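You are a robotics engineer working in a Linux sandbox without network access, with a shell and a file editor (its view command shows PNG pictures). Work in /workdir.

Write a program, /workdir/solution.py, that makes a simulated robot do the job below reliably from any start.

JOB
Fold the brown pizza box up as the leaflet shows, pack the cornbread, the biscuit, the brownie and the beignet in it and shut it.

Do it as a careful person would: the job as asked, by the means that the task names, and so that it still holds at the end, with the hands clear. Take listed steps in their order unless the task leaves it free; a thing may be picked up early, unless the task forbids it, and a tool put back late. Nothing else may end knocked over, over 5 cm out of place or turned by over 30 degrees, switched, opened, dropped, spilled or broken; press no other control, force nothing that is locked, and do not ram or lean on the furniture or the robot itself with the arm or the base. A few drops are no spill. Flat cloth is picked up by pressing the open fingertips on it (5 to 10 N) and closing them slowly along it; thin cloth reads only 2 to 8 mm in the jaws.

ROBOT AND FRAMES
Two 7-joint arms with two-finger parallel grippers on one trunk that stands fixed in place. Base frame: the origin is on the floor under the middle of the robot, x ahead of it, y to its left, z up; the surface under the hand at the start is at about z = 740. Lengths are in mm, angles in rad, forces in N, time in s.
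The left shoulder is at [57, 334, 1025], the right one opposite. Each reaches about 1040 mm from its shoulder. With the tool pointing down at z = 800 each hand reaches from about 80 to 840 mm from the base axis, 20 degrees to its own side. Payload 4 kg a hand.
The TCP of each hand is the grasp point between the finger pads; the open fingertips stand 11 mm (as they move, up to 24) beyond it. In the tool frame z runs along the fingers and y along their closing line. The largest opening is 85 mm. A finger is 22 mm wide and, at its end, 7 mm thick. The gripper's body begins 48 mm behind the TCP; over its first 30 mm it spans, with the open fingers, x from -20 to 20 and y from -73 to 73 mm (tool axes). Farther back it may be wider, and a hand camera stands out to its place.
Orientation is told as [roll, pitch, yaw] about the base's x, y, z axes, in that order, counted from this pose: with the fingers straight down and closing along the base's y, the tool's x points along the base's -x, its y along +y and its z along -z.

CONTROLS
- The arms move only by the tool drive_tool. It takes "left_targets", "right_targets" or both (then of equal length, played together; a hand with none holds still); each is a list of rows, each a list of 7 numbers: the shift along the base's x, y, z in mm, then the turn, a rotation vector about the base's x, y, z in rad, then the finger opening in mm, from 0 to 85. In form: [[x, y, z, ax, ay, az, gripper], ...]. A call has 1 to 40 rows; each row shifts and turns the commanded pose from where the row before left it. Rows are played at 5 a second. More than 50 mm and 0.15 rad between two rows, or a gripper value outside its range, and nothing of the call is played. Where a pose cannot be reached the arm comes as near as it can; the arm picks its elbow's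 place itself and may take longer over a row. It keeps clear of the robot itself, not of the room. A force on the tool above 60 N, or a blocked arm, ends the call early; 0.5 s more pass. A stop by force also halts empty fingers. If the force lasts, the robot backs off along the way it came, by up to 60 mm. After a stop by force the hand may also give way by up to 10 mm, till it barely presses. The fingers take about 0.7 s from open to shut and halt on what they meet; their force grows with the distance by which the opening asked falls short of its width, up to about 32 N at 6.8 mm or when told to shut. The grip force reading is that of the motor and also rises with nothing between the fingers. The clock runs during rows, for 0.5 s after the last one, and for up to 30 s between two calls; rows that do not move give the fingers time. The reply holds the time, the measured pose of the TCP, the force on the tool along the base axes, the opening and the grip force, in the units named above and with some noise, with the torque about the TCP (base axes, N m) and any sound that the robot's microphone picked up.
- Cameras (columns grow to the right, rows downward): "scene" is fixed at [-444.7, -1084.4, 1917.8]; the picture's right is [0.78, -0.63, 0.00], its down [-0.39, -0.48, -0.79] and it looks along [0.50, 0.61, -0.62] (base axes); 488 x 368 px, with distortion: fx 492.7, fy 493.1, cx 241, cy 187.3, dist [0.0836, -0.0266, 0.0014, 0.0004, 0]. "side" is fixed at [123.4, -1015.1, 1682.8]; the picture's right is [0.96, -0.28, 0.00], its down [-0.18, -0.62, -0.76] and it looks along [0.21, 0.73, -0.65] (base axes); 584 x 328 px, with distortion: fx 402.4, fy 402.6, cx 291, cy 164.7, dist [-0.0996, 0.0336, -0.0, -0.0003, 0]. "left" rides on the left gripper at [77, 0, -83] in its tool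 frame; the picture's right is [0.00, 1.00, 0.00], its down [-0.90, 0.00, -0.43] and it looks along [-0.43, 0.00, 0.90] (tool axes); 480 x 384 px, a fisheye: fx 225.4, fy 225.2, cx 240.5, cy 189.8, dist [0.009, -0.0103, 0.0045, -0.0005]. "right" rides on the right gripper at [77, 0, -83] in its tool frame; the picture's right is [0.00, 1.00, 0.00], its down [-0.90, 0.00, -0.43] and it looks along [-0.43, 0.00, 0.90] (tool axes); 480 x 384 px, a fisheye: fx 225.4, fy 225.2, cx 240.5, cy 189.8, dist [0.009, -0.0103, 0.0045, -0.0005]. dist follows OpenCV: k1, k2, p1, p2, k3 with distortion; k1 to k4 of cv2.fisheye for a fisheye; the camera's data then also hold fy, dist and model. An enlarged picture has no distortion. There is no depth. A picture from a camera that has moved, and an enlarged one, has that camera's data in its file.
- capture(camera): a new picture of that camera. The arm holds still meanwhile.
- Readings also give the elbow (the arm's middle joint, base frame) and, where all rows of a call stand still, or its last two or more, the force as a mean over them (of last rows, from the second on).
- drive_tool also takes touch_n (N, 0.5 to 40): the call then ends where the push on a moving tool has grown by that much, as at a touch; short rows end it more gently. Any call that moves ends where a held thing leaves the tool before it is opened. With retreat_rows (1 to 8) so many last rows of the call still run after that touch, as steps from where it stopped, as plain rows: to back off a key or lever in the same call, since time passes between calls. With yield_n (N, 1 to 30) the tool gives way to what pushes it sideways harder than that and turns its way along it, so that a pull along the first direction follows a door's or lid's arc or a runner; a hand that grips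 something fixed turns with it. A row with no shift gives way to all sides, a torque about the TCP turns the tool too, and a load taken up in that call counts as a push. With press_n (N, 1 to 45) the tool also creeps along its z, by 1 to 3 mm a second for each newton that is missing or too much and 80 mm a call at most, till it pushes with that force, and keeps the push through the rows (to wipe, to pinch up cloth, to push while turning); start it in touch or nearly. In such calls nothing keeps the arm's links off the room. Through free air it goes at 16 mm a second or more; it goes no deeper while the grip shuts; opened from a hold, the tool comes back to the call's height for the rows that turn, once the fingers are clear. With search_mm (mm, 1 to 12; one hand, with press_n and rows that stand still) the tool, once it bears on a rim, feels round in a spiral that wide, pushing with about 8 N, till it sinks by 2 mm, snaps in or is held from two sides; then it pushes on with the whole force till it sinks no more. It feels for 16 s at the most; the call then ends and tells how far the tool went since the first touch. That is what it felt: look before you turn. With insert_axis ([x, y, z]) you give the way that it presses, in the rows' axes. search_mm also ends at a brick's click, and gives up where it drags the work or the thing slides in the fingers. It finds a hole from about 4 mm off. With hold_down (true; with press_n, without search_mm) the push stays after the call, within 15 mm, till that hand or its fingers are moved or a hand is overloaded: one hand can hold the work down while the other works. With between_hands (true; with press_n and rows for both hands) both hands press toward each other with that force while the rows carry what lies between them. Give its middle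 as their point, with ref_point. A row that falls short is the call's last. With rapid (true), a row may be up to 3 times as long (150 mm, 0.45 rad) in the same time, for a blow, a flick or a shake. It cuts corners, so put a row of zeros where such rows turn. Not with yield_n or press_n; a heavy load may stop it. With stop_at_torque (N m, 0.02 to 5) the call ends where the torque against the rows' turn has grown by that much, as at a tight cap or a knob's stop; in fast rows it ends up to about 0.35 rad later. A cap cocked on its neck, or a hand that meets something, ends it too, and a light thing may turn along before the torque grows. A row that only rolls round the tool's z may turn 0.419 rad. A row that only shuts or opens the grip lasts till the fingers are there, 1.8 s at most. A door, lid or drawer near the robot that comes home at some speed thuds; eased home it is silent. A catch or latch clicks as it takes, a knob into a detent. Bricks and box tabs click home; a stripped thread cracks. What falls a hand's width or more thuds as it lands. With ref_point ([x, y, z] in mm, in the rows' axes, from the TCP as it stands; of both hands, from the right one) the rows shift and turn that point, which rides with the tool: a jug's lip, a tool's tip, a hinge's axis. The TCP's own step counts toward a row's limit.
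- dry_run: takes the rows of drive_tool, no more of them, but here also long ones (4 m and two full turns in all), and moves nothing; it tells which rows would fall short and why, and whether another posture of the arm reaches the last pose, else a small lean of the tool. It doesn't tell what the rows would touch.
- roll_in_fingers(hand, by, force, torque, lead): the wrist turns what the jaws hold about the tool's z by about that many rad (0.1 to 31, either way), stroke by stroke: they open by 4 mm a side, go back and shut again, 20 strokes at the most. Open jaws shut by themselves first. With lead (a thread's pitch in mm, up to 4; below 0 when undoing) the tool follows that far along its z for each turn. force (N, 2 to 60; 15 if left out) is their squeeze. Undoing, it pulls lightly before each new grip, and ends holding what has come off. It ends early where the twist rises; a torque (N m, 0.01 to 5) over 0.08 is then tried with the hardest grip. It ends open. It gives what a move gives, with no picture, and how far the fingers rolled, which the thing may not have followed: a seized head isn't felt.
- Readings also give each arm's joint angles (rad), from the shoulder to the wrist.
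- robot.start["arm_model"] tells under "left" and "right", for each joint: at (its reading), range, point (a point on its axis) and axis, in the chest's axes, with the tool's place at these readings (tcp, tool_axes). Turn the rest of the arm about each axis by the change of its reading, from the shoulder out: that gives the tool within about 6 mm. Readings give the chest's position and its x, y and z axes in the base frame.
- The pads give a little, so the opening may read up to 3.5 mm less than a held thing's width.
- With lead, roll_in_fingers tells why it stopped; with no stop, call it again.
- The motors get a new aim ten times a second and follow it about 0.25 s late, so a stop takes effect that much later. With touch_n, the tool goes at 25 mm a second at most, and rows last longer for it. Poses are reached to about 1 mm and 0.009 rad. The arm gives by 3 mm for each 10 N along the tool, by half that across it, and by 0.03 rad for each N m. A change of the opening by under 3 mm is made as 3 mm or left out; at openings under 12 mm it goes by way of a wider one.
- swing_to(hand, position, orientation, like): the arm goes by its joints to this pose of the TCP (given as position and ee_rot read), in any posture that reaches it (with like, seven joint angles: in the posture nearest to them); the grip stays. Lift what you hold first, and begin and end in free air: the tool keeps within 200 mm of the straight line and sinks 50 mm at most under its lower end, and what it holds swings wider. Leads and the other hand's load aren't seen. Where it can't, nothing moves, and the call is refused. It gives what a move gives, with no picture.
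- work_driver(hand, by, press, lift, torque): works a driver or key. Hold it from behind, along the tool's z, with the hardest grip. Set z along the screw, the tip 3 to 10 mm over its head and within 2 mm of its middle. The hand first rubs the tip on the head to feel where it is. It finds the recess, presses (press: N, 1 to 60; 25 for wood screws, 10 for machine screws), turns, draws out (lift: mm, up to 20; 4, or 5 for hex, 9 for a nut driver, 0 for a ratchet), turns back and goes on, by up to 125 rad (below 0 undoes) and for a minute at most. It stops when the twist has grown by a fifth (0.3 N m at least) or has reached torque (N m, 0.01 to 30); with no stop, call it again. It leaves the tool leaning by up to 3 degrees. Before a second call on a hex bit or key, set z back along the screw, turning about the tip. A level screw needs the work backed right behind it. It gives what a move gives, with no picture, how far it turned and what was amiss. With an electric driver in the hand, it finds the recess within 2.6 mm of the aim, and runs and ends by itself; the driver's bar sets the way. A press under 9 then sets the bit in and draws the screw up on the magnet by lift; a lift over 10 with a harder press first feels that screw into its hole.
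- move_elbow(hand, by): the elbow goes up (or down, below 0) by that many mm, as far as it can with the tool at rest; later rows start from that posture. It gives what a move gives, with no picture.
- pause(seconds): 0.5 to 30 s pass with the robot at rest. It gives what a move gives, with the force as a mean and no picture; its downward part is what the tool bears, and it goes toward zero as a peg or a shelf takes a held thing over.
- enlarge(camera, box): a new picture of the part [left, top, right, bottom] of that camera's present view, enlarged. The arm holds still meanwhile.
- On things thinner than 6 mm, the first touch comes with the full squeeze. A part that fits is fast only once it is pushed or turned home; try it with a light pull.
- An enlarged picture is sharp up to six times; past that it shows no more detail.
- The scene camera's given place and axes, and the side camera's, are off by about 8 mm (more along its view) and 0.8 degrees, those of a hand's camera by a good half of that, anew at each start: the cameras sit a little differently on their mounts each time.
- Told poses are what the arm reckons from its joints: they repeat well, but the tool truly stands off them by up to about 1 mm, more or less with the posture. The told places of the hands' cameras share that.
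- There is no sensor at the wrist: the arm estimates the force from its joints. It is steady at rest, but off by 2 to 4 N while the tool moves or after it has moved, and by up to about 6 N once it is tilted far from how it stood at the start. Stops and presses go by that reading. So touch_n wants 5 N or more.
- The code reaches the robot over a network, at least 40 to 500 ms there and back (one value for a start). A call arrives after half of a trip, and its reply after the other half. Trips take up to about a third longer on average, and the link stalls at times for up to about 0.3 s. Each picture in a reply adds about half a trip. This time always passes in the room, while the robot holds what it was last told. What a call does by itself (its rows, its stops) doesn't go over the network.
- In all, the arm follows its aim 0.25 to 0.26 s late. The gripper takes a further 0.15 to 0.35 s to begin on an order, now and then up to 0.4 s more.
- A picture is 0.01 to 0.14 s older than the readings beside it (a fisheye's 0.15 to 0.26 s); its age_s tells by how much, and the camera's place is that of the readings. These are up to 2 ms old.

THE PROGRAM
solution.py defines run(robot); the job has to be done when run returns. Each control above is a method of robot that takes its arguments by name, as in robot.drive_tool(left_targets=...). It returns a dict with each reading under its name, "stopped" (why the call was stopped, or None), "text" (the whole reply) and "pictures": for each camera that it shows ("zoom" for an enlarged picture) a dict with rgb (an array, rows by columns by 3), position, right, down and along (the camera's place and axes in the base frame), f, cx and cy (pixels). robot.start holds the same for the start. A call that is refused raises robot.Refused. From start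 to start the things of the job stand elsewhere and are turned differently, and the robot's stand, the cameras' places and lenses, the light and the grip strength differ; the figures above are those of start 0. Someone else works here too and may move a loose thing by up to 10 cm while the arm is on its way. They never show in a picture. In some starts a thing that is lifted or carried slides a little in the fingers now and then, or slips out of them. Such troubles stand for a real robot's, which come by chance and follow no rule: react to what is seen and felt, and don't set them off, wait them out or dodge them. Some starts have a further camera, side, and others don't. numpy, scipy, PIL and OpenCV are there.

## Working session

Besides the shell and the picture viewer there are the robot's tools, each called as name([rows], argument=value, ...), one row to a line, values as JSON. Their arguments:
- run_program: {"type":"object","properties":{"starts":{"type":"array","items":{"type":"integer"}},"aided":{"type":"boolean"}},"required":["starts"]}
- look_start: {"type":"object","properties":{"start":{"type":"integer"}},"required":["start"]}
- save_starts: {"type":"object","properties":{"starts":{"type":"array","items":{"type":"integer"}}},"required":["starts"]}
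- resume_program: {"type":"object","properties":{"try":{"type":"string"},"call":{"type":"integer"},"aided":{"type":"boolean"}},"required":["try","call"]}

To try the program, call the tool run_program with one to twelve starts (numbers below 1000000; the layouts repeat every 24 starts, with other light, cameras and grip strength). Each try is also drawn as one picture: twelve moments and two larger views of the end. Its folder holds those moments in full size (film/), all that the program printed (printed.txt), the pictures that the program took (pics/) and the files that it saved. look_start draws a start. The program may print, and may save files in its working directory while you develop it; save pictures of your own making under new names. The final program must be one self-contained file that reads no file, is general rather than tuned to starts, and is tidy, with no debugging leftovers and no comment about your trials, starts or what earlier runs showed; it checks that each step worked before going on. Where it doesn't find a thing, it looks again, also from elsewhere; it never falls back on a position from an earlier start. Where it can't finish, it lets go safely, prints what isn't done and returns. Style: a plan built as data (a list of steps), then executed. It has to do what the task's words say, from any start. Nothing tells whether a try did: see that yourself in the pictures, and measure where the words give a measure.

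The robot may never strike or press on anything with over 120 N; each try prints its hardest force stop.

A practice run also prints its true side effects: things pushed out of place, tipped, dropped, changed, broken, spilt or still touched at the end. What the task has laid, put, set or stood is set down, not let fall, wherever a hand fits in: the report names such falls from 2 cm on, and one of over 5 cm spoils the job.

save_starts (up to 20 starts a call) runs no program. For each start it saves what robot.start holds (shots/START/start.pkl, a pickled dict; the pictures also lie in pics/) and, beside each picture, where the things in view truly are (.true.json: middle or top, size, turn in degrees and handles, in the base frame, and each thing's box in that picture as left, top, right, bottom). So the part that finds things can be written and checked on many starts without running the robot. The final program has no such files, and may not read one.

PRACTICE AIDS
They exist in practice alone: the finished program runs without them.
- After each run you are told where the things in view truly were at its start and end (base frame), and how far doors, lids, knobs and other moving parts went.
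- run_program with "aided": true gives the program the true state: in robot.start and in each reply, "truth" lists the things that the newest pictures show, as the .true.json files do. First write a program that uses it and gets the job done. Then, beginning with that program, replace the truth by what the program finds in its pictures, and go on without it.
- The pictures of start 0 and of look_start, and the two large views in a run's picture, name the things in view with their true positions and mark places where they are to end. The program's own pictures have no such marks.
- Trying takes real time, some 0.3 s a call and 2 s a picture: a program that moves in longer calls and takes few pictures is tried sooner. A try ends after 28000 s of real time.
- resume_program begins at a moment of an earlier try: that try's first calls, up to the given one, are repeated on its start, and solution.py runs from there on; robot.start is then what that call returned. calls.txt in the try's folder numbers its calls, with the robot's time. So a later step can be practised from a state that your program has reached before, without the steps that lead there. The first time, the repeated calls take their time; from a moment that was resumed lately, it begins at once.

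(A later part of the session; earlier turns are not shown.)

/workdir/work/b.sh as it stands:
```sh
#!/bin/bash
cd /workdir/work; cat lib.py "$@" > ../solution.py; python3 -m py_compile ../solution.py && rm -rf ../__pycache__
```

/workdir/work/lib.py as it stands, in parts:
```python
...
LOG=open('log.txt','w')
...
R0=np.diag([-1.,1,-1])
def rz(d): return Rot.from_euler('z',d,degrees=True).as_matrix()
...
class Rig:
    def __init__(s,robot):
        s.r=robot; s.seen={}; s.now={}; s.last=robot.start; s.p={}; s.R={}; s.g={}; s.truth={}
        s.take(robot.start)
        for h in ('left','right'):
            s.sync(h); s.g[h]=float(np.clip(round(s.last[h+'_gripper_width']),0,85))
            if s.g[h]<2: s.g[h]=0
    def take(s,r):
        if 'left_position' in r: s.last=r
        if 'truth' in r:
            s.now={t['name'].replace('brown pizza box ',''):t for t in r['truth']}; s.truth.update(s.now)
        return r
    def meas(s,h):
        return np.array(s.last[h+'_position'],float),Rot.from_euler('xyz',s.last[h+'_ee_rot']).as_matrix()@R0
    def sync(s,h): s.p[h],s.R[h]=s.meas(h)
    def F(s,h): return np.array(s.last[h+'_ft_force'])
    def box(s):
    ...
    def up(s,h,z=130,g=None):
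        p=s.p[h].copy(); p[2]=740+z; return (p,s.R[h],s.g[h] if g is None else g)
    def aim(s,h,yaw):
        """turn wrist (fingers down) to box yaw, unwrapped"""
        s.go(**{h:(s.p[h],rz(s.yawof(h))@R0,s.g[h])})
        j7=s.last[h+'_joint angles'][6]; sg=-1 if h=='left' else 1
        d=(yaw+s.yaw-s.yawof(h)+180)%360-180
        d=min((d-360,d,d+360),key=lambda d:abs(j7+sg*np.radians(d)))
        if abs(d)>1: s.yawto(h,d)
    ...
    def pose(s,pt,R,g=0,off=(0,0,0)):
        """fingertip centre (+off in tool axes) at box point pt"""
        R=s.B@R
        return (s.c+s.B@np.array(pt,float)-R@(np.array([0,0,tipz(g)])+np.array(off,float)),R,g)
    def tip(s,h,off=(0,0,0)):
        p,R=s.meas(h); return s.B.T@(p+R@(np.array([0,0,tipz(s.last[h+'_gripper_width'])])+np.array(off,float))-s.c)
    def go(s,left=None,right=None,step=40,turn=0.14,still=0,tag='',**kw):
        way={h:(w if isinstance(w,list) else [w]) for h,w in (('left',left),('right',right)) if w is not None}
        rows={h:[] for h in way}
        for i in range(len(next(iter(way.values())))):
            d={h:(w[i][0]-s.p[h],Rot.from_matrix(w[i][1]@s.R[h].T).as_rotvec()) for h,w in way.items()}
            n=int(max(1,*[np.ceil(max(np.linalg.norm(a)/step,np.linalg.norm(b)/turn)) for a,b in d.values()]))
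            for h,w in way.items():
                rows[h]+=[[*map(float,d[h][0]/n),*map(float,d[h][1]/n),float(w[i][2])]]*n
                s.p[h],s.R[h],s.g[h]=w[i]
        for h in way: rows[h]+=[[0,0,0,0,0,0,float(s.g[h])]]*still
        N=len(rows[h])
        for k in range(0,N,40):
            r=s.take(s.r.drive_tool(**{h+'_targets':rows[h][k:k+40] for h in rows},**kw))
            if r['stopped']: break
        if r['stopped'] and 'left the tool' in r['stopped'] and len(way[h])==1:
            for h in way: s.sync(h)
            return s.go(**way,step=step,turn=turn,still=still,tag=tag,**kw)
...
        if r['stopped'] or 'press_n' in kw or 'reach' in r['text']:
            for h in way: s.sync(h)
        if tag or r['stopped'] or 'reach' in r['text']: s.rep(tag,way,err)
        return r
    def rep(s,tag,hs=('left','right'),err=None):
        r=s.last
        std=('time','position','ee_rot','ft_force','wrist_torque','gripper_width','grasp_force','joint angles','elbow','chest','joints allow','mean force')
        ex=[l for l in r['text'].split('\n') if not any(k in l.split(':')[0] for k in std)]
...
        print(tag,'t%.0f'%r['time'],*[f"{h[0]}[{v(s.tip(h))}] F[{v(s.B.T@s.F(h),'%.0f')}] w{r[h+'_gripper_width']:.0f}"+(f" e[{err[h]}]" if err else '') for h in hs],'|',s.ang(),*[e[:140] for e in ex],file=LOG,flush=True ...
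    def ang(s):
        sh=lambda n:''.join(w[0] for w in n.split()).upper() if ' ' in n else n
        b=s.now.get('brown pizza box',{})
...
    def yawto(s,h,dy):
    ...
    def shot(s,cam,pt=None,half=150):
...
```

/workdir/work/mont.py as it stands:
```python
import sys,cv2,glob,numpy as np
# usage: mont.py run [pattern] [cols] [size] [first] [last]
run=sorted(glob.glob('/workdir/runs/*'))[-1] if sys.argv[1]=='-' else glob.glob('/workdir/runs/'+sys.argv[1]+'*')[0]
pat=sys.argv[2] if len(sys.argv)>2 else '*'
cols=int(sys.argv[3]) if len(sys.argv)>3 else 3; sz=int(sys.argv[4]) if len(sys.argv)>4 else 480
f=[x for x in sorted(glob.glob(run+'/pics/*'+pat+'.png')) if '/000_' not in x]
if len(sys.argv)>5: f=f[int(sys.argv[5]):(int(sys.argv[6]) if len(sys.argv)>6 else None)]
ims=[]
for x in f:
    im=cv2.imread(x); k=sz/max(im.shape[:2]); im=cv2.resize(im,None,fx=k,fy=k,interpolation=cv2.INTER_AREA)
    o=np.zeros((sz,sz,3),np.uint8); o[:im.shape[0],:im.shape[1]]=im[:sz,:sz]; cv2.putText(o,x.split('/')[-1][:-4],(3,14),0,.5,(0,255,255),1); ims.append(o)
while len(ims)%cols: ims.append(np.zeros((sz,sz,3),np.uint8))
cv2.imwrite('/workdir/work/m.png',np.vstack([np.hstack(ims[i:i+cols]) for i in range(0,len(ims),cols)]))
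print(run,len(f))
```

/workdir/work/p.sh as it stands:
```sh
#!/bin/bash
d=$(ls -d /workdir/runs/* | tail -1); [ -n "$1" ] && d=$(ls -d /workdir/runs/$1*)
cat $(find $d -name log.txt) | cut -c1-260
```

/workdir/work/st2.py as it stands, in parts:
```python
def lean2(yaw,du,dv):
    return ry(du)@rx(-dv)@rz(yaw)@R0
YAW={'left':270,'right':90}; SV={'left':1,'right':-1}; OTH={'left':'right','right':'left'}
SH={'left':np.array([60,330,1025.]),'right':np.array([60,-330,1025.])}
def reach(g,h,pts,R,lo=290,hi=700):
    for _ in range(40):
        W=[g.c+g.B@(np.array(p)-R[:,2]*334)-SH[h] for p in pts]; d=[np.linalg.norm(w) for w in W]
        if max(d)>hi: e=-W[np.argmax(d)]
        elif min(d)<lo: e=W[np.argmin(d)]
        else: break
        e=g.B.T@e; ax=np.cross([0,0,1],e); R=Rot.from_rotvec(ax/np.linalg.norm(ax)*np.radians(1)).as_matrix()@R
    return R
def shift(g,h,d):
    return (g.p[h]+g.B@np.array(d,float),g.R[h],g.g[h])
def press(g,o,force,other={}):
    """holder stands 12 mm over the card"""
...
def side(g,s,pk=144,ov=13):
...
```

```bash
cd /workdir; work/p.sh | sed 's/ j7 [-0-9.]*//g; s/ \[[^]]*\] |/ |/' | cut -c1-170; grep -n capture $(ls -d runs/* | tail -1)/calls.txt
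```

```text
dragged t51 l tip[  0.1 119.8  58.5] F[-0.8  0.4  0.3] w0 e[ 0.2 -0.2 -1.5] [0.1 0.3 0.1] r tip[  -1.3 -231.3   59.8] F[-0.9 -0.6 -1.7] w0 e[-1.2 -1.3 -0.2] |  box[467.0,
dragged t57 l tip[ -0.4 120.3  59.7] F[ 0.3 -0.8 -1.1] w0 e[-0.3  0.3 -0.3] [ 0.   0.4 -0. ] r tip[  -0.8 -231.    59.5] F[-1.6  0.  -0.5] w0 e[-0.7 -1.1 -0.5] |  box[467
in t65 l tip[-19.5   9.    4.9] F[-14.4   9.4  35.8] w0 e[-3.2 -0.8 21.6] [-0.6  0.6 -0.3] r tip[145.8 -12.7   0.1] F[18.6  0.5  0.8] w0 e[10.2 -2.7  4.9] | LS1 box[468.0
lift t68 r tip[126.4 -13.   41.5] F[10.2 -0.3  6.9] w0 e[ 6.  -2.9  6. ] | LS51 box[468.0, -202.0, 741.0] 179.0 t0 |
rel t70 r tip[158.7 -12.6   0.3] F[-0.4 -0.2 -0.6] w0 e[-1.1 -2.5  0.6] | LS21 box[470.0, -203.0, 741.0] 179.0 t0 |
seat t74 r tip[119.6 -10.4  32.5] F[ 3.   1.1 -0.2] w0 e[ 0.6 -0.4  0.7] | LS72 box[470.0, -203.0, 741.0] 179.0 t0 |
a90 t75 r tip[100.5 -11.4  42.3] F[ 2.6  0.7 -2.6] w0 e[ 0.1 -1.3  0. ] | LS92 box[470.0, -204.0, 741.0] 179.0 t0 |
pk t85 r tip[ 63.1 -11.4  30.4] F[ 5.2 -0.3  3.9] w0 | LS139 LBE-9 LFE-9 box[470.0, -204.0, 741.0] 179.0 t0 |
free t89 l tip[-16.3  10.4  67.6] F[ 0.6 -1.2 -0.6] w0 e[-0.3  0.4 -0.1] | LS82 LBE-1 LFE-1 box[470.0, -203.0, 741.0] 179.0 t0 |
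in t97 l tip[-145.2    8.9   -1.4] F[-14.7   5.7   8.2] w0 e[-9.7 -1.1  3.4] [-0.   1.3  0. ] r tip[ 19.5 -11.5   6.2] F[-3.8 -1.2 35.5] w0 e[ 3.2 -1.7 17.3] | LS82 LBE-1
lift t99 l tip[-128.4    9.1   36.1] F[-11.4   1.4   3.5] w0 e[-7.9 -1.   0.6] | RS44 LS82 LBE-1 LFE-1 box[472.0, -203.0, 741.0] 179.0 t0 |
rel t102 l tip[-160.    10.2   -1. ] F[0.1 0.9 0.8] w0 e[ 0.2  0.2 -0.7] | RS17 LS82 LBE-1 LFE-1 box[472.0, -203.0, 741.0] 179.0 t0 |
seat t105 l tip[-122.8    8.4   31.9] F[-4.5 -2.8  1.1] w0 e[-3.7 -1.5  0.1] | RS62 LS82 LBE-1 LFE-1 box[472.0, -203.0, 741.0] 179.0 t0 |
a90 t106 l tip[-103.3    9.5   40.8] F[-5.1 -1.7 -0.7] w0 e[-2.6 -0.4 -1.5] | RS84 LS82 LBE-1 LFE-1 box[472.0, -203.0, 741.0] 179.0 t0 |
pk t117 l tip[-61.8   8.9  28.9] F[-3.3 -0.4  4.6] w0 | RS136 LS82 RFE-4 LBE-1 RBE-4 LFE-1 box[472.0, -203.0, 741.0] 179.0 t0 |
free t121 r tip[ 15.2 -12.1  67.2] F[-0.4 -0.3  0.1] w0 e[-0.8 -2.  -0.5] | RS80 LS82 LBE-1 RFE-1 RBE-1 LFE-1 box[470.0, -203.0, 741.0] 179.0 t0 |
epk t141 r tip[ 43.1 -66.   22.3] F[-0.9 -0.1  0.7] w0 | LBE131 LS82 RS80 LFE-1 RFE-1 RBE-1 box[471.0, -204.0, 741.0] 179.0 t0 |
epk t159 r tip[-45.1 -65.9  22.4] F[-0.3 -1.1 -0.2] w0 | RBE133 RS81 LS81 LBE77 RFE-1 LFE-1 box[471.0, -204.0, 741.0] 179.0 t0 |
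ears t163 l tip[-0.3 39.9 96.4] F[-1.  -1.3 -0.2] w0 e[-0.2 -0.  -0.1] | RBE79 RS79 LS81 RFE-1 LFE-1 LBE77 box[471.0, -204.0, 741.0] 179.0 t0 |
epk t184 l tip[44.7 64.4 21.8] F[-0.5  1.   1.7] w0 | LFE133 LBE77 RBE79 LS82 RS79 RFE-1 box[471.0, -203.0, 741.0] 179.0 t0 |
epk t202 l tip[-44.6  64.5  22. ] F[ 0.7 -0.3  1.3] w0 | RFE134 RBE79 LBE77 RS81 LS79 LFE79 box[472.0, -203.0, 741.0] 179.0 t0 |
ears t206 r tip[ -1.3 -41.8  96.1] F[-0.9 -0.2 -1. ] w0 e[-1.2 -1.7 -0.3] | RFE79 RBE79 LBE77 RS79 LS79 LFE79 box[471.0, -204.0, 741.0] 179.0 t0 |
ready t210 l tip[  0.9 200.2 119.5] F[ 1.9 -1.3 -0.2] w0 r tip[ -1.8 -41.2  96.5] F[-1.7 -0.4 -0.7] w0 | RBE79 LBE77 RS79 LS79 LFE79 RFE79 box[471.0, -204.0, 741.0] 179.0
in t217 l tip[  1.3 212.1  -1.2] F[-2.  12.6 11.5] w0 e[1.3 8.2 3.6] [1.  0.1 0.4] r tip[ -1.1 -21.1   4.3] F[-9.4 -6.4 34.4] w0 e[-1.1 -3.9 14.7] | RBE79 LBE77 RS79 LS79
a8 t219 l tip[  1.3 210.2  14.4] F[1.5 9.3 2.2] w0 e[ 1.3  7.3 -0.6] | IW5 WT5 RBE79 LBE77 RS79 LS79 FW3 LFE79 RFE79 box[471.0, -204.0, 741.0] 179.0 t0 |
a16 t220 l tip[  1.5 206.1  29.4] F[1.3 8.7 1. ] w0 e[ 1.5  6.3 -0.7] | IW9 WT9 RBE79 LBE77 RS79 LS79 FW7 LFE79 RFE79 box[471.0, -204.0, 741.0] 179.0 t0 |
a24 t221 l tip[  1.5 200.1  44. ] F[2.5 7.1 1.5] w0 e[ 1.5  5.3 -0.5] | IW11 WT12 RBE79 LBE77 RS79 LS79 FW12 LFE79 RFE79 box[471.0, -204.0, 741.0] 179.0 t0 |
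a32 t224 l tip[  0.5 188.5  57.4] F[1.2 0.4 0.5] w0 e[ 0.6  0.9 -0.6] | IW-1 WT-1 RBE79 LBE77 RS79 LS79 FW1 LFE79 RFE79 box[471.0, -204.0, 741.0] 179.0 t0 |
a40 t225 l tip[  0.7 179.3  70. ] F[ 0.2  1.6 -0.9] w0 e[ 0.7  0.3 -0.4] | RBE79 LBE77 IW-1 RS79 LS79 WT-1 FW1 LFE79 RFE79 box[472.0, -204.0, 741.0] 179.0 t0 |
rel t226 l tip[  0.8 227.4  75.2] F[-1.1 -0.8  1.6] w0 e[0.8 0.3 0.5] | RBE79 LBE77 RS79 LS79 IW-1 WT-1 RFE79 LFE79 FW1 box[472.0, -204.0, 741.0] 179.0 t0 |
21:21 43.8 s capture
88:88 210.4 s capture
```

```bash
cd /workdir
python3 - <<'EOF'
s=open('/workdir/work/lib.py').read()
a=s.index("        print(tag,'t%.0f'"); b=s.index("    def ang(s):")
s=s[:a]+'''        v=lambda a,f='%.1f':','.join(f%x for x in a)
        print(tag,'t%.0f'%r['time'],*[f"{h[0]}[{v(s.tip(h))}] F[{v(s.B.T@s.F(h),'%.0f')}] w{r[h+'_gripper_width']:.0f}"+(f" e[{err[h]}]" if err else '') for h in hs],'|',s.ang(),*[e[:140] for e in ex],file=LOG,flush=True)
'''+s[b:]
s=s.replace('''err={h:f"{s.B.T@(s.meas(h)[0]-s.p[h])} {np.degrees(s.B.T@Rot.from_matrix(s.meas(h)[1]@s.R[h].T).as_rotvec())}" for h in way}''','''err={h:','.join('%.0f'%x for x in s.B.T@(s.meas(h)[0]-s.p[h])) for h in way}''')
s=s.replace('''        return ' '.join(f"{sh(n)}{t['now']:.0f}" for n,t in s.now.items() if 'now' in t and abs(t['now'])>0.5)+f" box{b.get('centre')} {b.get('yaw')} t{b.get('tilt')}"''','''        A={sh(n):round(t['now']) for n,t in s.now.items() if 'now' in t}; A['box']=(*[round(x) for x in b.get('centre',[])],b.get('yaw'),b.get('tilt'))
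        o=' '.join(f"{n}{a}".replace(' ','') for n,a in sorted(A.items()) if s.seen.get(n,0)!=a); s.seen.update(A); return o''')
s=s.replace("s.r=robot; s.now={};","s.r=robot; s.seen={}; s.now={};")
open('/workdir/work/lib.py','w').write(s)
EOF
cat > work/front.py <<'EOF'
def front(g):
    RH=lean2(90,0,-15); ov=12
    def P(v,z,w=0,lean=2): return g.pose((0,v,z),lean2(180,0,lean),w,(0,w/2+7,0))
    g.go(left=P(215,90),right=g.pose((0,-30,90),RH,0))
    g.go(left=P(214,12),right=g.pose((0,-30,18),RH,0))
    press(g,'right',35,dict(left=P(214,-4.5)))
    g.go(left=P(206.5-ov,-4.5),right=shift(g,'right',(0,3,0)),step=3,tag='in')
    g.go(left=[P(151+55.5*np.cos(t)-ov*np.cos(t/2),(55.5-ov*.3)*np.sin(t)) for t in np.radians(range(0,61,5))],step=5,tag='lift')
    g.go(left=[P(218,50),P(220,8)],step=12,tag='rel')
    arc=lambda R,a,dz=0,dv=0,**k:P(91.5+R*np.cos(np.radians(a))+dv,R*np.sin(np.radians(a))+dz,**k)
    g.go(left=[P(208,8),P(198,18),arc(104,26,-17,6),arc(104,35,-17,6)],step=6,tag='f1')
    g.go(left=[arc(104,a,-16,5) for a in (45,55,62)],step=8,tag='f2')
    g.go(left=[arc(91,70,0,3,w=20,lean=6),arc(91,85,0,2,w=38,lean=12),arc(91,97,0,0,w=38,lean=16),arc(91,108,0,0,w=38,lean=20)],step=8,tag='f3')
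    def Q(v,z,w,lean): 
        return g.pose((0,v,z),lean2(180,0,lean),w,(0,-w/2,0))
    g.go(left=[Q(98,62,38,20),Q(94,52,38,20)],step=6,tag='r1')
    g.go(left=[Q(94,42,38,20)],step=6,tag='r2')
    g.shot('scene',(0,80,30),120)
    g.go(left=[Q(94,30,38,12)],step=6,tag='r3')
    g.go(left=[Q(94,18,38,0)],step=6,tag='r4')
    for w in (30,22,16,12,5):
        g.go(left=Q(94,17,w,0) if w>10 else (g.p['left'],g.R['left'],w),step=6,still=2,tag=f'w{w}')
    g.shot('scene',(0,80,30),120)
    g.go(left=shift(g,'left',(0,0,-8)),step=2,tag='dn')
    g.take(g.r.pause(seconds=5))
    g.go(left=(g.p['left'],g.R['left'],30),still=3,tag='open')
    g.go(left=g.up('left',120),right=g.up('right',120),tag='up')
    g.shot('scene',(0,40,30),150); g.shot('left')
EOF
cat > work/e13.py <<'EOF'
def run(robot):
    g=Rig(robot); g.shot('left'); g.box()
    front(g)
EOF
work/b.sh st2.py front.py e13.py
```

```text
(no output)
```

resume_program(try="018_start9", call=88, aided=true)

```text
start 9: the program ran to its end; ended at 257 s after 29 calls; force stops 0; side effects: none; picture: runs/019_start9/film.png
truly, at the start (base frame, mm): brown pizza box middle [463.0, -234.0, 741.0], turned 155.0 degrees; cornbread middle [398.0, 188.0, 764.0], turned -89.0 degrees; brown pizza box inside top [462.0, -235.0, 743.0], turned 155.0 degrees; biscuit middle [394.0, 104.0, 765.0], turned -93.0 degrees; brownie middle [483.0, 184.0, 762.0], turned -96.0 degrees; beignet middle [479.0, 99.0, 764.0], turned -86.0 degrees; brown pizza box right side middle [360.0, -185.0, 741.0], turned to -0.0 degrees (shut 90.0, open 0.0); blue serving board middle [438.0, 144.0, 745.0], turned -93.0 degrees; brown pizza box right front ear middle [410.0, -79.0, 741.0], turned to -0.0 degrees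 (shut 90.0, open 0.0); brown pizza box front wall middle [514.0, -126.0, 741.0], turned to -0.0 degrees (shut 90.0, open 0.0); box leaflet middle [639.0, 285.0, 873.0], turned -90.0 degrees; brown pizza box wall top middle [527.0, -98.0, 741.0], turned to -0.0 degrees (shut 90.0, open 0.0); brown pizza box inner wall middle [540.0, -71.0, 741.0], turned to -0.0 degrees (shut 90.0, open 0.0); brown pizza box right back ear middle [310.0, -291.0, 741.0], turned to 0.0 degrees (shut 90.0, open 0.0); brown pizza box back wall middle [412.0, -342.0, 741.0], turned to -0.0 degrees (shut 90.0, open 0.0); brown pizza box left side middle [566.0, -283.0, 741.0], turned to -0.0 degrees (shut 90.0, open 0.0)
truly, at the end (base frame, mm): brown pizza box middle [472.0, -207.0, 742.0], turned 179.0 degrees; cornbread middle [398.0, 188.0, 764.0], turned -89.0 degrees; brown pizza box inside top [472.0, -208.0, 743.0], turned 179.0 degrees; biscuit middle [394.0, 104.0, 765.0], turned -93.0 degrees; brownie middle [483.0, 184.0, 762.0], turned -96.0 degrees; beignet middle [479.0, 99.0, 764.0], turned -86.0 degrees; brown pizza box inner wall middle [473.0, -105.0, 803.0], turned to 70.7 degrees (shut 90.0, open 0.0); brown pizza box wall top middle [474.0, -81.0, 788.0], turned to 33.5 degrees (shut 90.0, open 0.0); brown pizza box front wall middle [473.0, -98.0, 763.0], turned to 51.7 degrees (shut 90.0, open 0.0); brown pizza box right front ear middle [411.0, -113.0, 773.0], turned to 80.6 degrees (shut 90.0, open 0.0); brown pizza box left front ear middle [534.0, -115.0, 772.0], turned to 81.6 degrees (shut 90.0, open 0.0); brown pizza box right back ear middle [408.0, -300.0, 773.0], turned to 78.0 degrees (shut 90.0, open 0.0); brown pizza box left back ear middle [532.0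, -303.0, 772.0], turned to 76.8 degrees (shut 90.0, open 0.0); brown pizza box left side middle [562.0, -208.0, 769.0], turned to 82.7 degrees (shut 90.0, open 0.0); brown pizza box right side middle [381.0, -205.0, 769.0], turned to 81.3 degrees (shut 90.0, open 0.0); brown pizza box back wall middle [470.0, -326.0, 742.0], turned to -0.0 degrees (shut 90.0, open 0.0)
truly, parts that move: brown pizza box right side turns from 90 (shut) to 0 (open) degrees: -0 at the start, -0 to 136.5 on the way, 81.3 at the end; brown pizza box right front ear turns from 90 (shut) to 0 (open) degrees: -0 at the start, -3.8 to 134.3 on the way, 80.6 at the end; brown pizza box front wall turns from 90 (shut) to 0 (open) degrees: -0 at the start, -0.1 to 90.8 on the way, 51.7 at the end; brown pizza box wall top turns from 90 (shut) to 0 (open) degrees: -0 at the start, -0 to 60.7 on the way, 33.5 at the end; brown pizza box inner wall turns from 90 (shut) to 0 (open) degrees: -0 at the start, -0 to 121 on the way, 70.7 at the end; brown pizza box right back ear turns from 90 (shut) to 0 (open) degrees: 0 at the start, -3.8 to 133.6 on the way, 78 at the end; brown pizza box back wall turns from 90 (shut) to 0 (open) degrees: -0 at the start, -0.1 to 3.6 on the way, -0 at the end; brown pizza box left side turns from 90 (shut) to 0 (open) degrees: -0 at the start, -0 to 138.9 on the way, 82.7 at the end
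```

```bash
cd /workdir; work/p.sh; python3 work/mont.py - '*' 3 450
```

```text
in t217 l[0.4,211.9,-1.3] F[-3,15,13] w0 e[1,10,3] r[0.9,-30.1,4.3] F[-9,-5,38] w0 e[1,-3,17] | LBE77 LFE79 LS79 RBE79 RFE79 RS79 box(471,-204,741,179.0,0)
lift t220 l[0.4,180.0,48.3] F[-1,7,9] w0 e[0,4,4] | IW53 WT14
rel t223 l[-1.4,227.8,7.2] F[0,1,2] w0 e[-1,1,-1] | IW22 WT2
f1 t226 l[-1.1,191.5,42.4] F[1,2,-0] w0 e[-1,2,0] | FW7 IW44 WT11 box(472,-204,741,179.0,0)
f2 t228 l[-1.7,152.9,76.4] F[-1,3,1] w0 e[-2,1,1] | FW31 IW49 WT14
f3 t231 l[-1.6,88.6,78.7] F[-2,3,5] w38 e[-2,1,1] | FW83 IW48 LFE88 LS77 RFE88 RS77 WT13
r1 t232 l[-1.4,75.7,63.0] F[-2,1,8] w39 e[-1,-0,4] | FW88 IW67 LFE90 RFE90 WT14
r2 t233 l[-1.2,75.2,56.5] F[-3,1,12] w39 e[-1,-1,8] | FW89 IW81 LS78 RFE91 WT8
r3 t235 l[-0.9,73.1,51.8] F[-5,5,24] w40 e[-1,-2,18] | FW91 IW91 LFE92 LS79 RFE93 RS79
r4 t237 l[-0.4,71.1,45.1] F[-9,7,40] w46 e[-1,-3,26] | FW90 IW103 LFE91 LS80 RFE91 RS81 WT9
w30 t239 l[-0.4,75.8,42.0] F[-10,7,40] w34 e[-1,-3,25] | FW91 IW107 LS82 RS82 WT16
w22 t240 l[-0.1,78.4,37.8] F[-6,2,32] w30 e[-0,-4,20] | FW90 IW113 LFE90 LS83 RFE90 RS83 WT20
w16 t242 l[-0.3,79.6,34.6] F[-4,-2,27] w28 e[-0,-6,17] | IW115 LS84 RS84 WT24
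w12 t243 l[-0.1,81.4,31.1] F[-2,-5,21] w25 e[-0,-6,14] | IW116 LS85 RS85 WT31
w5 t245 l[-0.1,84.9,25.8] F[-0,-2,14] w17 e[-0,-3,9] | IW120 LS87 RS87 WT43
dn t247 l[0.3,88.8,20.5] F[-3,4,20] w9 e[0,1,12] | LS88 RS88 WT59
open t255 l[0.3,88.6,21.3] F[0,-1,2] w31 e[0,1,11] | FW89 IW110 WT51 box(473,-204,741,179.0,0)
up t257 l[-1.1,88.6,95.5] F[-0,-0,-0] w31 e[-1,0,-1] r[0.4,-27.5,96.9] F[-2,0,0] w0 e[0,-0,0] | BW4 FW81 IW83 LFE88 LS87 RBE78 RFE88 RS87 WT36 box(472,-191,774,179.0,10)
/workdir/runs/019_start9 7
```

View /workdir/work/m.png

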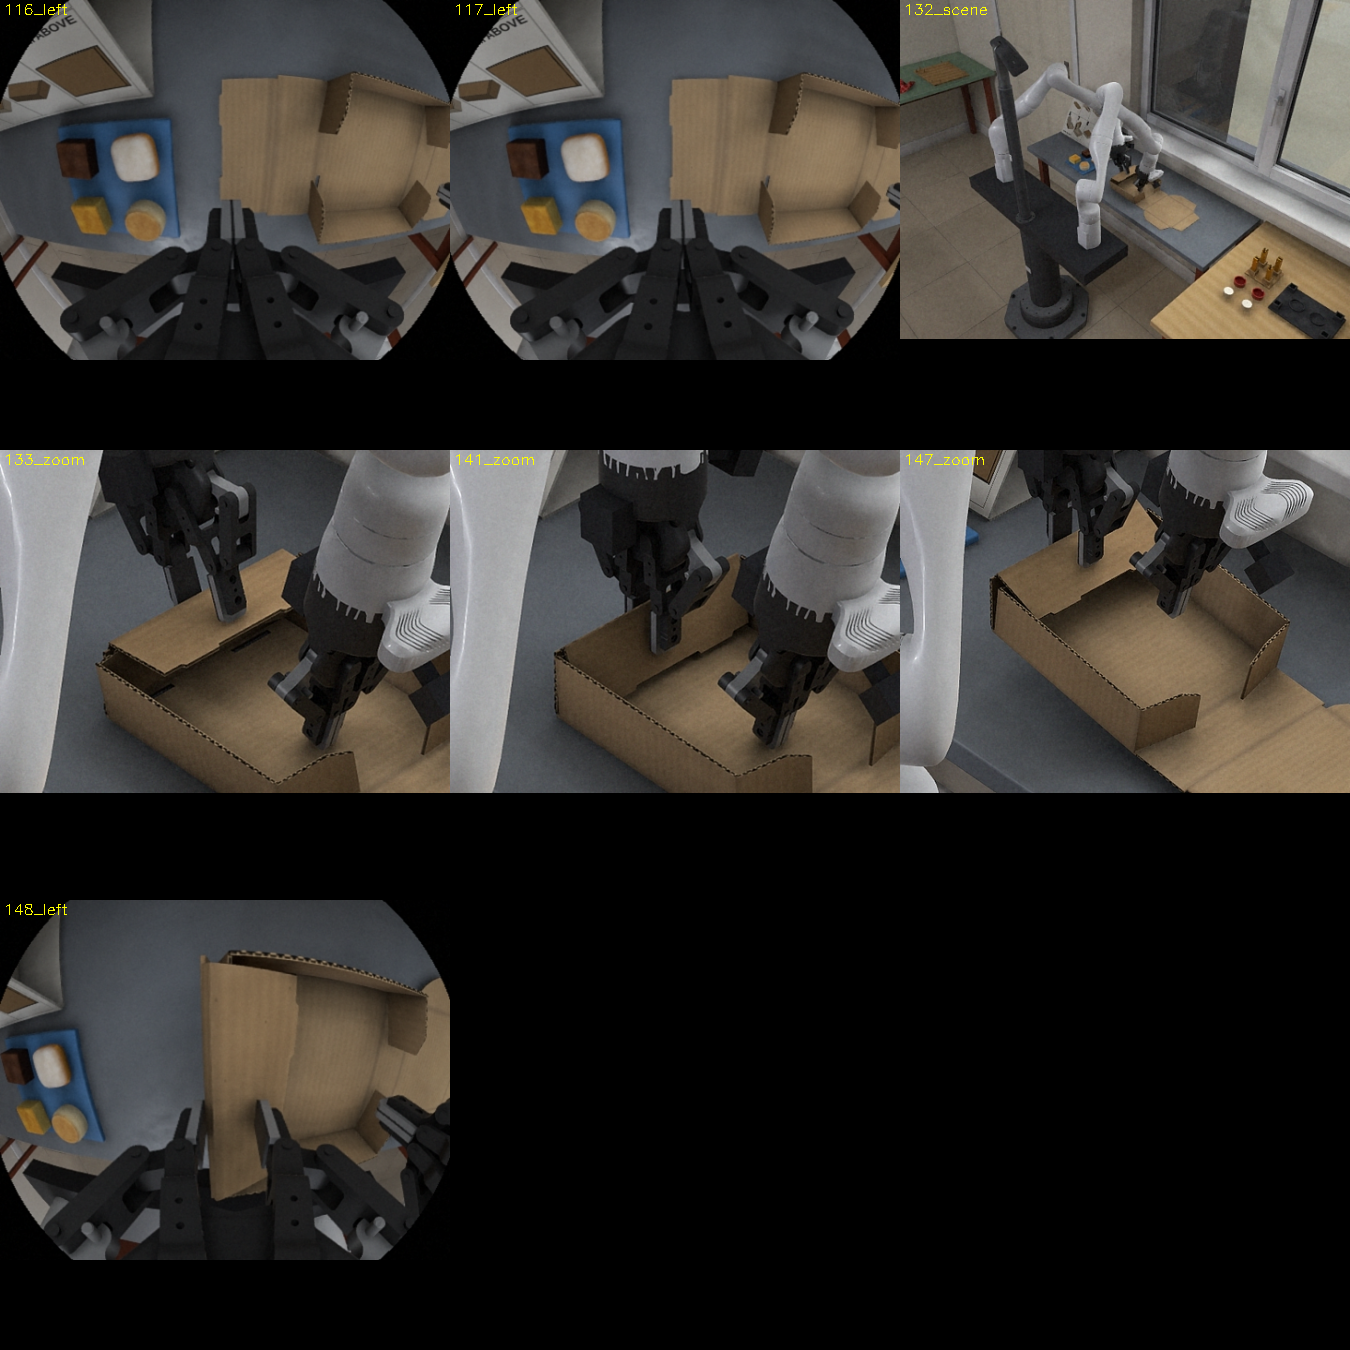

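```bash
cd /workdir
tail -14 runs/019_start9/calls.txt | tr '\n' ';'
cat > work/e14.py <<'EOF'
def run(robot):
    g=Rig(robot); g.g['left']=5; g.shot('left'); g.box()
    R=lean2(90,-12,-30)
    P=lambda z:g.pose((-68,84,z),R,0,(6,0,0))
    g.go(right=g.up('right',60)); g.go(right=P(85),tag='pre')
    for z in (62,54,48,42,36):
        g.go(right=P(z),step=3,tag=f'z{z}')
    g.shot('scene',(0,80,30),120)
    g.take(g.r.pause(seconds=8)); g.rep('held')
    g.go(right=P(85),tag='off')
    g.go(left=(g.p['left'],g.R['left'],20),still=3,tag='open')
    g.go(left=(g.p['left'],g.R['left'],50),still=3,tag='open')
    g.shot('scene',(0,80,30),120)
EOF
work/b.sh st2.py e14.py
```

```text
104 235.2 s drive_tool;105 236.9 s drive_tool;106 238.8 s drive_tool;107 240.5 s drive_tool;108 241.7 s drive_tool;109 242.9 s drive_tool;110 244.6 s drive_tool;111 244.7 s enlarge;112 246.6 s drive_tool;113 252.2 s pause;114 255.4 s drive_tool;115 256.6 s drive_tool;116 256.7 s enlarge;117 256.8 s capture;
```

resume_program(try="019_start9", call=112, aided=true)

```text
start 9: the program ran to its end; ended at 270 s after 15 calls; force stops 1, the hardest at 61 N; side effects: none; picture: runs/020_start9/film.png
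truly, at the start (base frame, mm): brown pizza box middle [463.0, -234.0, 741.0], turned 155.0 degrees; cornbread middle [398.0, 188.0, 764.0], turned -89.0 degrees; brown pizza box inside top [462.0, -235.0, 743.0], turned 155.0 degrees; biscuit middle [394.0, 104.0, 765.0], turned -93.0 degrees; brownie middle [483.0, 184.0, 762.0], turned -96.0 degrees; beignet middle [479.0, 99.0, 764.0], turned -86.0 degrees; brown pizza box right side middle [360.0, -185.0, 741.0], turned to -0.0 degrees (shut 90.0, open 0.0); blue serving board middle [438.0, 144.0, 745.0], turned -93.0 degrees; brown pizza box right front ear middle [410.0, -79.0, 741.0], turned to -0.0 degrees (shut 90.0, open 0.0); brown pizza box front wall middle [514.0, -126.0, 741.0], turned to -0.0 degrees (shut 90.0, open 0.0); box leaflet middle [639.0, 285.0, 873.0], turned -90.0 degrees; brown pizza box wall top middle [527.0, -98.0, 741.0], turned to -0.0 degrees (shut 90.0, open 0.0); brown pizza box inner wall middle [540.0, -71.0, 741.0], turned to -0.0 degrees (shut 90.0, open 0.0); brown pizza box right back ear middle [310.0, -291.0, 741.0], turned to 0.0 degrees (shut 90.0, open 0.0); brown pizza box back wall middle [412.0, -342.0, 741.0], turned to -0.0 degrees (shut 90.0, open 0.0); brown pizza box left side middle [566.0, -283.0, 741.0], turned to -0.0 degrees (shut 90.0, open 0.0)
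truly, at the end (base frame, mm): brown pizza box middle [474.0, -202.0, 742.0], turned 179.0 degrees; cornbread middle [398.0, 188.0, 764.0], turned -89.0 degrees; brown pizza box inside top [474.0, -204.0, 743.0], turned 179.0 degrees; biscuit middle [394.0, 104.0, 765.0], turned -93.0 degrees; brownie middle [483.0, 184.0, 762.0], turned -96.0 degrees; beignet middle [479.0, 99.0, 764.0], turned -86.0 degrees; brown pizza box front wall middle [476.0, -111.0, 769.0], turned to 89.5 degrees (shut 90.0, open 0.0); brown pizza box inner wall middle [476.0, -118.0, 769.0], turned to 85.8 degrees (shut 90.0, open 0.0); brown pizza box wall top middle [476.0, -114.0, 796.0], turned to 93.5 degrees (shut 90.0, open 0.0); brown pizza box right front ear middle [419.0, -113.0, 769.0], turned to 89.6 degrees (shut 90.0, open 0.0); brown pizza box left front ear middle [533.0, -115.0, 769.0], turned to 89.6 degrees (shut 90.0, open 0.0); brown pizza box right side middle [388.0, -200.0, 769.0], turned to 89.8 degrees (shut 90.0, open 0.0); brown pizza box left side middle [561.0, -204.0, 769.0], turned to 89.8 degrees (shut 90.0, open 0.0); brown pizza box right back ear middle [414.0, -295.0, 769.0], turned to 78.5 degrees (shut 90.0, open 0.0); brown pizza box left back ear middle [530.0, -298.0, 769.0], turned to 77.2 degrees (shut 90.0, open 0.0); brown pizza box back wall middle [472.0, -322.0, 742.0], turned to -0.1 degrees (shut 90.0, open 0.0)
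truly, parts that move: brown pizza box right side turns from 90 (shut) to 0 (open) degrees: -0 at the start, -0 to 89.8 on the way, 89.8 at the end; brown pizza box right front ear turns from 90 (shut) to 0 (open) degrees: -0 at the start, -0 to 92.6 on the way, 89.6 at the end; brown pizza box front wall turns from 90 (shut) to 0 (open) degrees: -0 at the start, -0.1 to 90.8 on the way, 89.5 at the end; brown pizza box wall top turns from 90 (shut) to 0 (open) degrees: -0 at the start, -0 to 95 on the way, 93.5 at the end; brown pizza box inner wall turns from 90 (shut) to 0 (open) degrees: -0 at the start, -0 to 121 on the way, 85.8 at the end; brown pizza box right back ear turns from 90 (shut) to 0 (open) degrees: 0 at the start, 0 to 78.6 on the way, 78.5 at the end; brown pizza box back wall turns from 90 (shut) to 0 (open) degrees: -0 at the start, -1.6 to 0.3 on the way, -0.1 at the end; brown pizza box left side turns from 90 (shut) to 0 (open) degrees: -0 at the start, -0 to 89.8 on the way, 89.8 at the end
```

```bash
cd /workdir; work/p.sh; ls $(ls -d runs/* | tail -1)/pics | grep png | tr '\n' ' '; python3 work/mont.py - '*zoom*' 2 500
```

```text
pre t249 r[-70.5,89.3,69.7] F[1,-4,-3] w0 e[-2,0,-18] | BW-1 FW90 IW119 LBE77 LFE90 LS88 RBE78 RFE90 RS88 WT60 box(474,-204,742,179.0,0)
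z62 t251 r[-70.9,91.3,60.5] F[-7,-5,30] w0 e[-2,2,-5] | IW98 LS89 RS89 WT82 box(473,-204,742,179.0,1) heard: click, click
z54 t252 r[-70.7,91.5,59.8] F[-11,-8,45] w0 e[-2,2,3] | BW-2 IW90 WT90 box(473,-204,743,179.0,1)
z48 t254 r[-70.1,92.6,61.1] F[-3,-1,6] w0 e[-2,3,10] | BW-1 IW86 LS90 RS90 WT94 box(474,-204,742,179.0,1) stops so far: 1, the hardest at 61 N stopped in row 2 (right hand): the force on the tool passed its limit at 61 N (the readings are from after the stop);
z42 t255 r[-68.5,89.9,58.6] F[-9,-5,35] w0 e[-0,0,13] | WT95 box(474,-204,743,179.0,1) stops so far: 1, the hardest at 61 N
z36 t256 r[-68.2,90.1,58.3] F[-12,-7,49] w0 e[0,0,19] | BW-2 stops so far: 1, the hardest at 61 N
held t265 l[2.0,89.3,14.8] F[2,2,3] w10 r[-67.4,90.4,58.1] F[-10,-6,48] w0 | BW-1 box(474,-203,743,179.0,1) stops so far: 1, the hardest at 61 N
off t266 r[-69.3,87.8,84.7] F[-3,-3,-2] w0 e[-1,-1,-3] | box(474,-203,742,179.0,0) stops so far: 1, the hardest at 61 N
open t268 l[1.6,89.3,14.6] F[2,3,2] w20 e[2,1,-6] | BW0 WT94 box(474,-202,742,179.0,0) stops so far: 1, the hardest at 61 N
open t270 l[1.4,89.5,17.7] F[2,3,2] w50 e[2,1,-7] |  stops so far: 1, the hardest at 61 N
145_left.png 154_scene.png 155_zoom.png 161_zoom.png /workdir/runs/020_start9 2
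```

```bash
cd /workdir
python3 - <<'EOF'
s=open('/workdir/work/lib.py').read()
s=s.replace("still=0,tag='',**kw):","still=0,tag='',free=False,**kw):")
s=s.replace("        for h in way: rows[h]+=[[0,0,0,0,0,0,float(s.g[h])]]*still","        for h in way: rows[h]+=[[0,0,0,0,0,0,float(s.g[h])]]*max(still,int(free))")
s=s.replace("if r['stopped'] or 'press_n' in kw or 'reach' in r['text']:\n            for h in way: s.sync(h)","if r['stopped'] or 'press_n' in kw or 'reach' in r['text']:\n            for h in way: s.sync(h)\n        if free:\n            for h in way: s.p[h]=s.meas(h)[0]")
s=s.replace("'joints allow','mean force')","'joints allow','mean force','stops so far')")
s=s.replace("still=still,tag=tag,**kw)","still=still,tag=tag,free=free,**kw)")
open('/workdir/work/lib.py','w').write(s)
EOF
cat > work/cr.py <<'EOF'
def turn(ax,deg): return Rot.from_rotvec(np.array(ax,float)*np.radians(deg)).as_matrix()
def crease(g,h,yaw,H,n,L,hp,pk,ov=13,lean=0,late=18,hold=8,hl=24):
    """H hinge point, n outward; lean: wrist toward own side along the hinge"""
    o=OTH[h]; n=np.array([*n,0.]); H=np.array([*H,0.]); Z=np.array([0,0,1.])
    t=np.array([0,SV[h],0.]) if n[0] else np.array([-1.,0,0])
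    Rb=rz(yaw)@R0; off=(0,-7*np.sign(Rb[:,1]@n),0)
    def P(d,z,k=0):
        a=lean+k*max(late-lean,0)
        return g.pose(H+n*d+Z*(z+8.5*abs(np.sin(np.radians(a)))),turn(np.cross(Z,n),2)@turn(np.cross(Z,t),a)@Rb,0,off)
    RH=reach(g,o,[(*hp,0)],lean2(YAW[o],0,hl*SV[o]))
    g.go(**{h:P(L+9,90),o:g.pose((*hp,90),RH,0)})
    g.go(**{h:P(L+8,12),o:g.pose((*hp,18),RH,0)},free=True)
    g.go(**{o:g.pose((*hp,18),RH,0)}) if 0 else None
    press(g,o,35,{h:P(L+7,-4.5)})
    g.go(**{h:P(L-ov,-4.5),o:shift(g,o,4*n)},step=3,tag='in')
    g.go(**{h:[P(L*np.cos(a)-ov*np.cos(a/2),(L-ov*.3)*np.sin(a)) for a in np.radians(range(0,51,5))]},step=5,tag='lift')
    g.go(**{h:[P(L+9,L*.75),P(L+12,10),P(L+12,0)]},step=12,tag='rel')
    def at(a):
        b=np.radians(a); r=L-12; k=np.interp(a,[90,130],[7,1.5])
        return P(r*np.cos(b)+k*np.sin(b),r*np.sin(b)-k*np.cos(b),np.interp(a,[90,120],[.5,1]))
    f=L/54.5
    g.go(**{h:[P(L+3,0),P(L-7,0),P(L-11,10*f),P(L-17*f,20*f),P(25.5*f,31*f,.2),P(13.5,L-15.5,.4),at(90)]},step=6,tag='a90')
    g.go(**{h:[at(a) for a in np.linspace(95,pk,6)]},step=10)
    if hold: g.take(g.r.pause(seconds=hold))
    g.rep('pk',[h])
    g.go(**{h:[at(a) for a in np.linspace(pk,90,5)]+[P(L-12,L-10,1),P(L-12,90,1)]},step=15)
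    g.go(**{o:g.up(o,90)},tag='free'); g.box()
def need(g,h,pt,t,lo=285,hi=690):
    """least lean along t that brings the wrist within reach"""
    for a in sorted(range(-10,40,2),key=abs):
        w=g.c+g.B@(np.array([*pt,0.])+334*(np.array([*t,0.])*np.sin(np.radians(a))+np.array([0,0,np.cos(np.radians(a))])))-SH[h]
        if lo<np.linalg.norm(w)<hi: return a
    return a
EOF
cat > work/e15.py <<'EOF'
def run(robot):
    g=Rig(robot); g.g['left']=5; g.shot('left'); g.box()
    g.go(left=shift(g,'left',(0,0,2)),right=g.up('right',120),free=True)
    g.go(left=shift(g,'left',(0,110,0)),step=15,tag='slid')
    g.go(left=(g.p['left'],g.R['left'],30),still=2); g.sync('left')
    g.go(left=g.up('left',130),free=True); g.box(); g.aim('left',270)
    g.go(left=g.pose((0,-150,150),lean2(270,0,20),0),right=g.pose((0,-300,150),lean2(90,0,-15),0),free=True)
    g.shot('right'); g.box(); g.rep('w')
    crease(g,'left',270,(-82.4,-230),(-1,0),45.6,(20,-250),156,lean=need(g,'left',(-135,-230),(0,1)))
    crease(g,'right',90,(82.4,-250),(1,0),45.6,(-20,-230),156)
    g.go(right=g.pose((0,-370,120),lean2(90,0,0),0)); g.aim('right',180)
    crease(g,'right',180,(0,-320),(0,-1),45.5,(0,-215),112,late=0,hold=0)
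    g.shot('right'); g.shot('scene',(0,-150,30),250)
EOF
work/b.sh st2.py cr.py e15.py; tail -7 runs/020_start9/calls.txt | tr '\n' ';'
```

```text
121 256.4 s capture;122 256.6 s enlarge;123 265.2 s pause;124 266.2 s drive_tool;125 268.0 s drive_tool;126 270.0 s drive_tool;127 270.1 s enlarge;
```

resume_program(try="020_start9", call=124, aided=true)

```text
start 9: the program ran to its end; ended at 371 s after 52 calls; force stops 1, the hardest at 61 N; side effects: none; picture: runs/021_start9/film.png
truly, at the start (base frame, mm): brown pizza box middle [463.0, -234.0, 741.0], turned 155.0 degrees; cornbread middle [398.0, 188.0, 764.0], turned -89.0 degrees; brown pizza box inside top [462.0, -235.0, 743.0], turned 155.0 degrees; biscuit middle [394.0, 104.0, 765.0], turned -93.0 degrees; brownie middle [483.0, 184.0, 762.0], turned -96.0 degrees; beignet middle [479.0, 99.0, 764.0], turned -86.0 degrees; brown pizza box right side middle [360.0, -185.0, 741.0], turned to -0.0 degrees (shut 90.0, open 0.0); blue serving board middle [438.0, 144.0, 745.0], turned -93.0 degrees; brown pizza box right front ear middle [410.0, -79.0, 741.0], turned to -0.0 degrees (shut 90.0, open 0.0); brown pizza box front wall middle [514.0, -126.0, 741.0], turned to -0.0 degrees (shut 90.0, open 0.0); box leaflet middle [639.0, 285.0, 873.0], turned -90.0 degrees; brown pizza box wall top middle [527.0, -98.0, 741.0], turned to -0.0 degrees (shut 90.0, open 0.0); brown pizza box inner wall middle [540.0, -71.0, 741.0], turned to -0.0 degrees (shut 90.0, open 0.0); brown pizza box right back ear middle [310.0, -291.0, 741.0], turned to 0.0 degrees (shut 90.0, open 0.0); brown pizza box back wall middle [412.0, -342.0, 741.0], turned to -0.0 degrees (shut 90.0, open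 0.0); brown pizza box left side middle [566.0, -283.0, 741.0], turned to -0.0 degrees (shut 90.0, open 0.0)
truly, at the end (base frame, mm): brown pizza box middle [482.0, -102.0, 742.0], turned 179.0 degrees; cornbread middle [398.0, 188.0, 764.0], turned -89.0 degrees; brown pizza box inside top [482.0, -104.0, 743.0], turned 179.0 degrees; biscuit middle [394.0, 104.0, 765.0], turned -93.0 degrees; brownie middle [483.0, 184.0, 762.0], turned -96.0 degrees; beignet middle [479.0, 99.0, 764.0], turned -86.0 degrees; brown pizza box lid middle [478.0, -335.0, 741.0], turned to 0.0 degrees (shut 90.0, open 0.0); brown pizza box lid flap middle [475.0, -434.0, 761.0], turned to 58.2 degrees (shut 90.0, open 0.0); brown pizza box right lid wing middle [394.0, -337.0, 763.0], turned to 86.4 degrees (shut 90.0, open 0.0); brown pizza box left lid wing middle [560.0, -340.0, 763.0], turned to 89.8 degrees (shut 90.0, open 0.0); brown pizza box back wall middle [480.0, -221.0, 742.0], turned to -0.1 degrees (shut 90.0, open 0.0); brown pizza box right back ear middle [423.0, -195.0, 769.0], turned to 78.4 degrees (shut 90.0, open 0.0); brown pizza box left back ear middle [538.0, -198.0, 769.0], turned to 77.1 degrees (shut 90.0, open 0.0); brown pizza box right side middle [396.0, -100.0, 769.0], turned to 89.7 degrees (shut 90.0, open 0.0); brown pizza box left side middle [569.0, -104.0, 769.0], turned to 89.7 degrees (shut 90.0, open 0.0); brown pizza box wall top middle [484.0, -13.0, 796.0], turned to 93.3 degrees (shut 90.0, open 0.0)
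truly, parts that move: brown pizza box right side turns from 90 (shut) to 0 (open) degrees: -0 at the start, -0 to 89.8 on the way, 89.7 at the end; brown pizza box right front ear turns from 90 (shut) to 0 (open) degrees: -0 at the start, -0 to -0 on the way, -0 at the end; brown pizza box front wall turns from 90 (shut) to 0 (open) degrees: -0 at the start, -0 to 90.5 on the way, 89.5 at the end; brown pizza box wall top turns from 90 (shut) to 0 (open) degrees: -0 at the start, -0 to 95 on the way, 93.3 at the end; brown pizza box inner wall turns from 90 (shut) to 0 (open) degrees: -0 at the start, -0 to 120.5 on the way, 85.9 at the end; brown pizza box right back ear turns from 90 (shut) to 0 (open) degrees: 0 at the start, 0 to 78.6 on the way, 78.4 at the end; brown pizza box back wall turns from 90 (shut) to 0 (open) degrees: -0 at the start, -1.6 to 0.3 on the way, -0.1 at the end; brown pizza box left side turns from 90 (shut) to 0 (open) degrees: -0 at the start, -0 to 89.8 on the way, 89.7 at the end
```

```bash
cd /workdir; work/p.sh; python3 work/mont.py - '*' 3 400; tail -3 $(ls -d runs/* | tail -1)/calls.txt | tr '\n' ';'
```

```text
slid t270 l[-0.7,197.4,17.0] F[-2,-2,-0] w10 e[-0,-2,1] | BW-1 FW90 IW86 LBE77 LFE90 LS90 RBE78 RS90 WT95 box(477,-95,744,179.0,0)
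w t278 l[0.3,-150.1,149.6] F[-0,1,0] w0 r[0.5,-300.1,150.1] F[-1,-1,-1] w0 | BW0 WT94 box(477,-94,741,179.0,0)
in t285 l[-132.8,-231.7,-0.9] F[-14,3,8] w0 e[-10,-2,3] r[20.5,-248.9,6.1] F[-4,3,35] w0 e[4,1,18] | box(477,-94,742,179.0,0)
lift t288 l[-114.9,-231.8,34.4] F[-10,2,6] w0 e[-8,-2,2] | RLW50 box(478,-94,741,179.0,0)
rel t290 l[-135.3,-229.1,33.8] F[1,2,0] w0 e[12,1,33] | RLW21 box(478,-94,742,179.0,0) left hand out of reach, approached as far as the arm can: row 4 (row 4: the arm would meet the other arm; short by 8.0 mm and 0.0 rad)
a90 t295 l[-99.3,-231.8,33.0] F[-3,-1,-1] w0 e[-3,-2,-2] | RLW83
pk t305 l[-60.9,-232.8,19.8] F[-1,-1,5] w0 | RLW146 box(478,-94,741,179.0,0)
free t309 r[16.1,-250.1,66.7] F[-2,-0,-2] w0 e[0,-0,-1] | RLW86 WT93 box(477,-95,742,179.0,0)
in t319 l[-18.0,-235.7,4.8] F[-10,11,36] w0 e[-2,-4,29] r[134.1,-251.1,0.7] F[21,-3,-2] w0 e[11,-1,5] | LLW1 box(479,-99,742,179.0,0)
lift t322 r[113.9,-251.3,37.9] F[9,-1,6] w0 e[7,-1,6] | LLW56
rel t324 r[146.7,-250.1,-0.1] F[-0,-1,-0] w0 e[-0,-0,0] | LLW25
a90 t327 r[97.0,-249.1,35.2] F[3,1,-2] w0 e[1,1,1] | LLW90 box(480,-100,742,179.0,0)
pk t338 r[60.5,-249.1,19.9] F[2,-0,1] w0 | LLW152
free t342 l[-15.6,-230.3,67.9] F[-1,0,2] w0 e[1,1,0] | LLW90 box(480,-98,742,179.0,0)
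in t355 l[3.2,-219.4,5.0] F[-7,13,33] w0 e[2,-1,27] r[0.5,-373.8,-0.5] F[-2,-22,6] w0 e[0,-14,4] | box(482,-102,741,179.0,0)
lift t358 r[0.5,-352.1,38.1] F[-6,-12,12] w0 e[0,-7,7] | LF58 box(483,-101,742,179.0,0)
rel t360 r[0.5,-383.0,0.2] F[-0,-0,-0] w0 e[0,2,0] | LF26 box(483,-103,741,179.0,0)
a90 t364 r[0.2,-333.4,34.3] F[-0,-2,-2] w0 e[0,1,1] | LF96 box(483,-103,742,179.0,0)
pk t366 r[0.9,-317.9,34.1] F[-0,-3,-1] w0 | LF115
free t370 l[0.4,-219.1,68.8] F[1,-0,1] w0 e[-0,-1,1] | LF58 box(482,-102,742,179.0,0)
/workdir/runs/021_start9 5
174 370.5 s capture;175 370.7 s capture;176 370.8 s enlarge;
```

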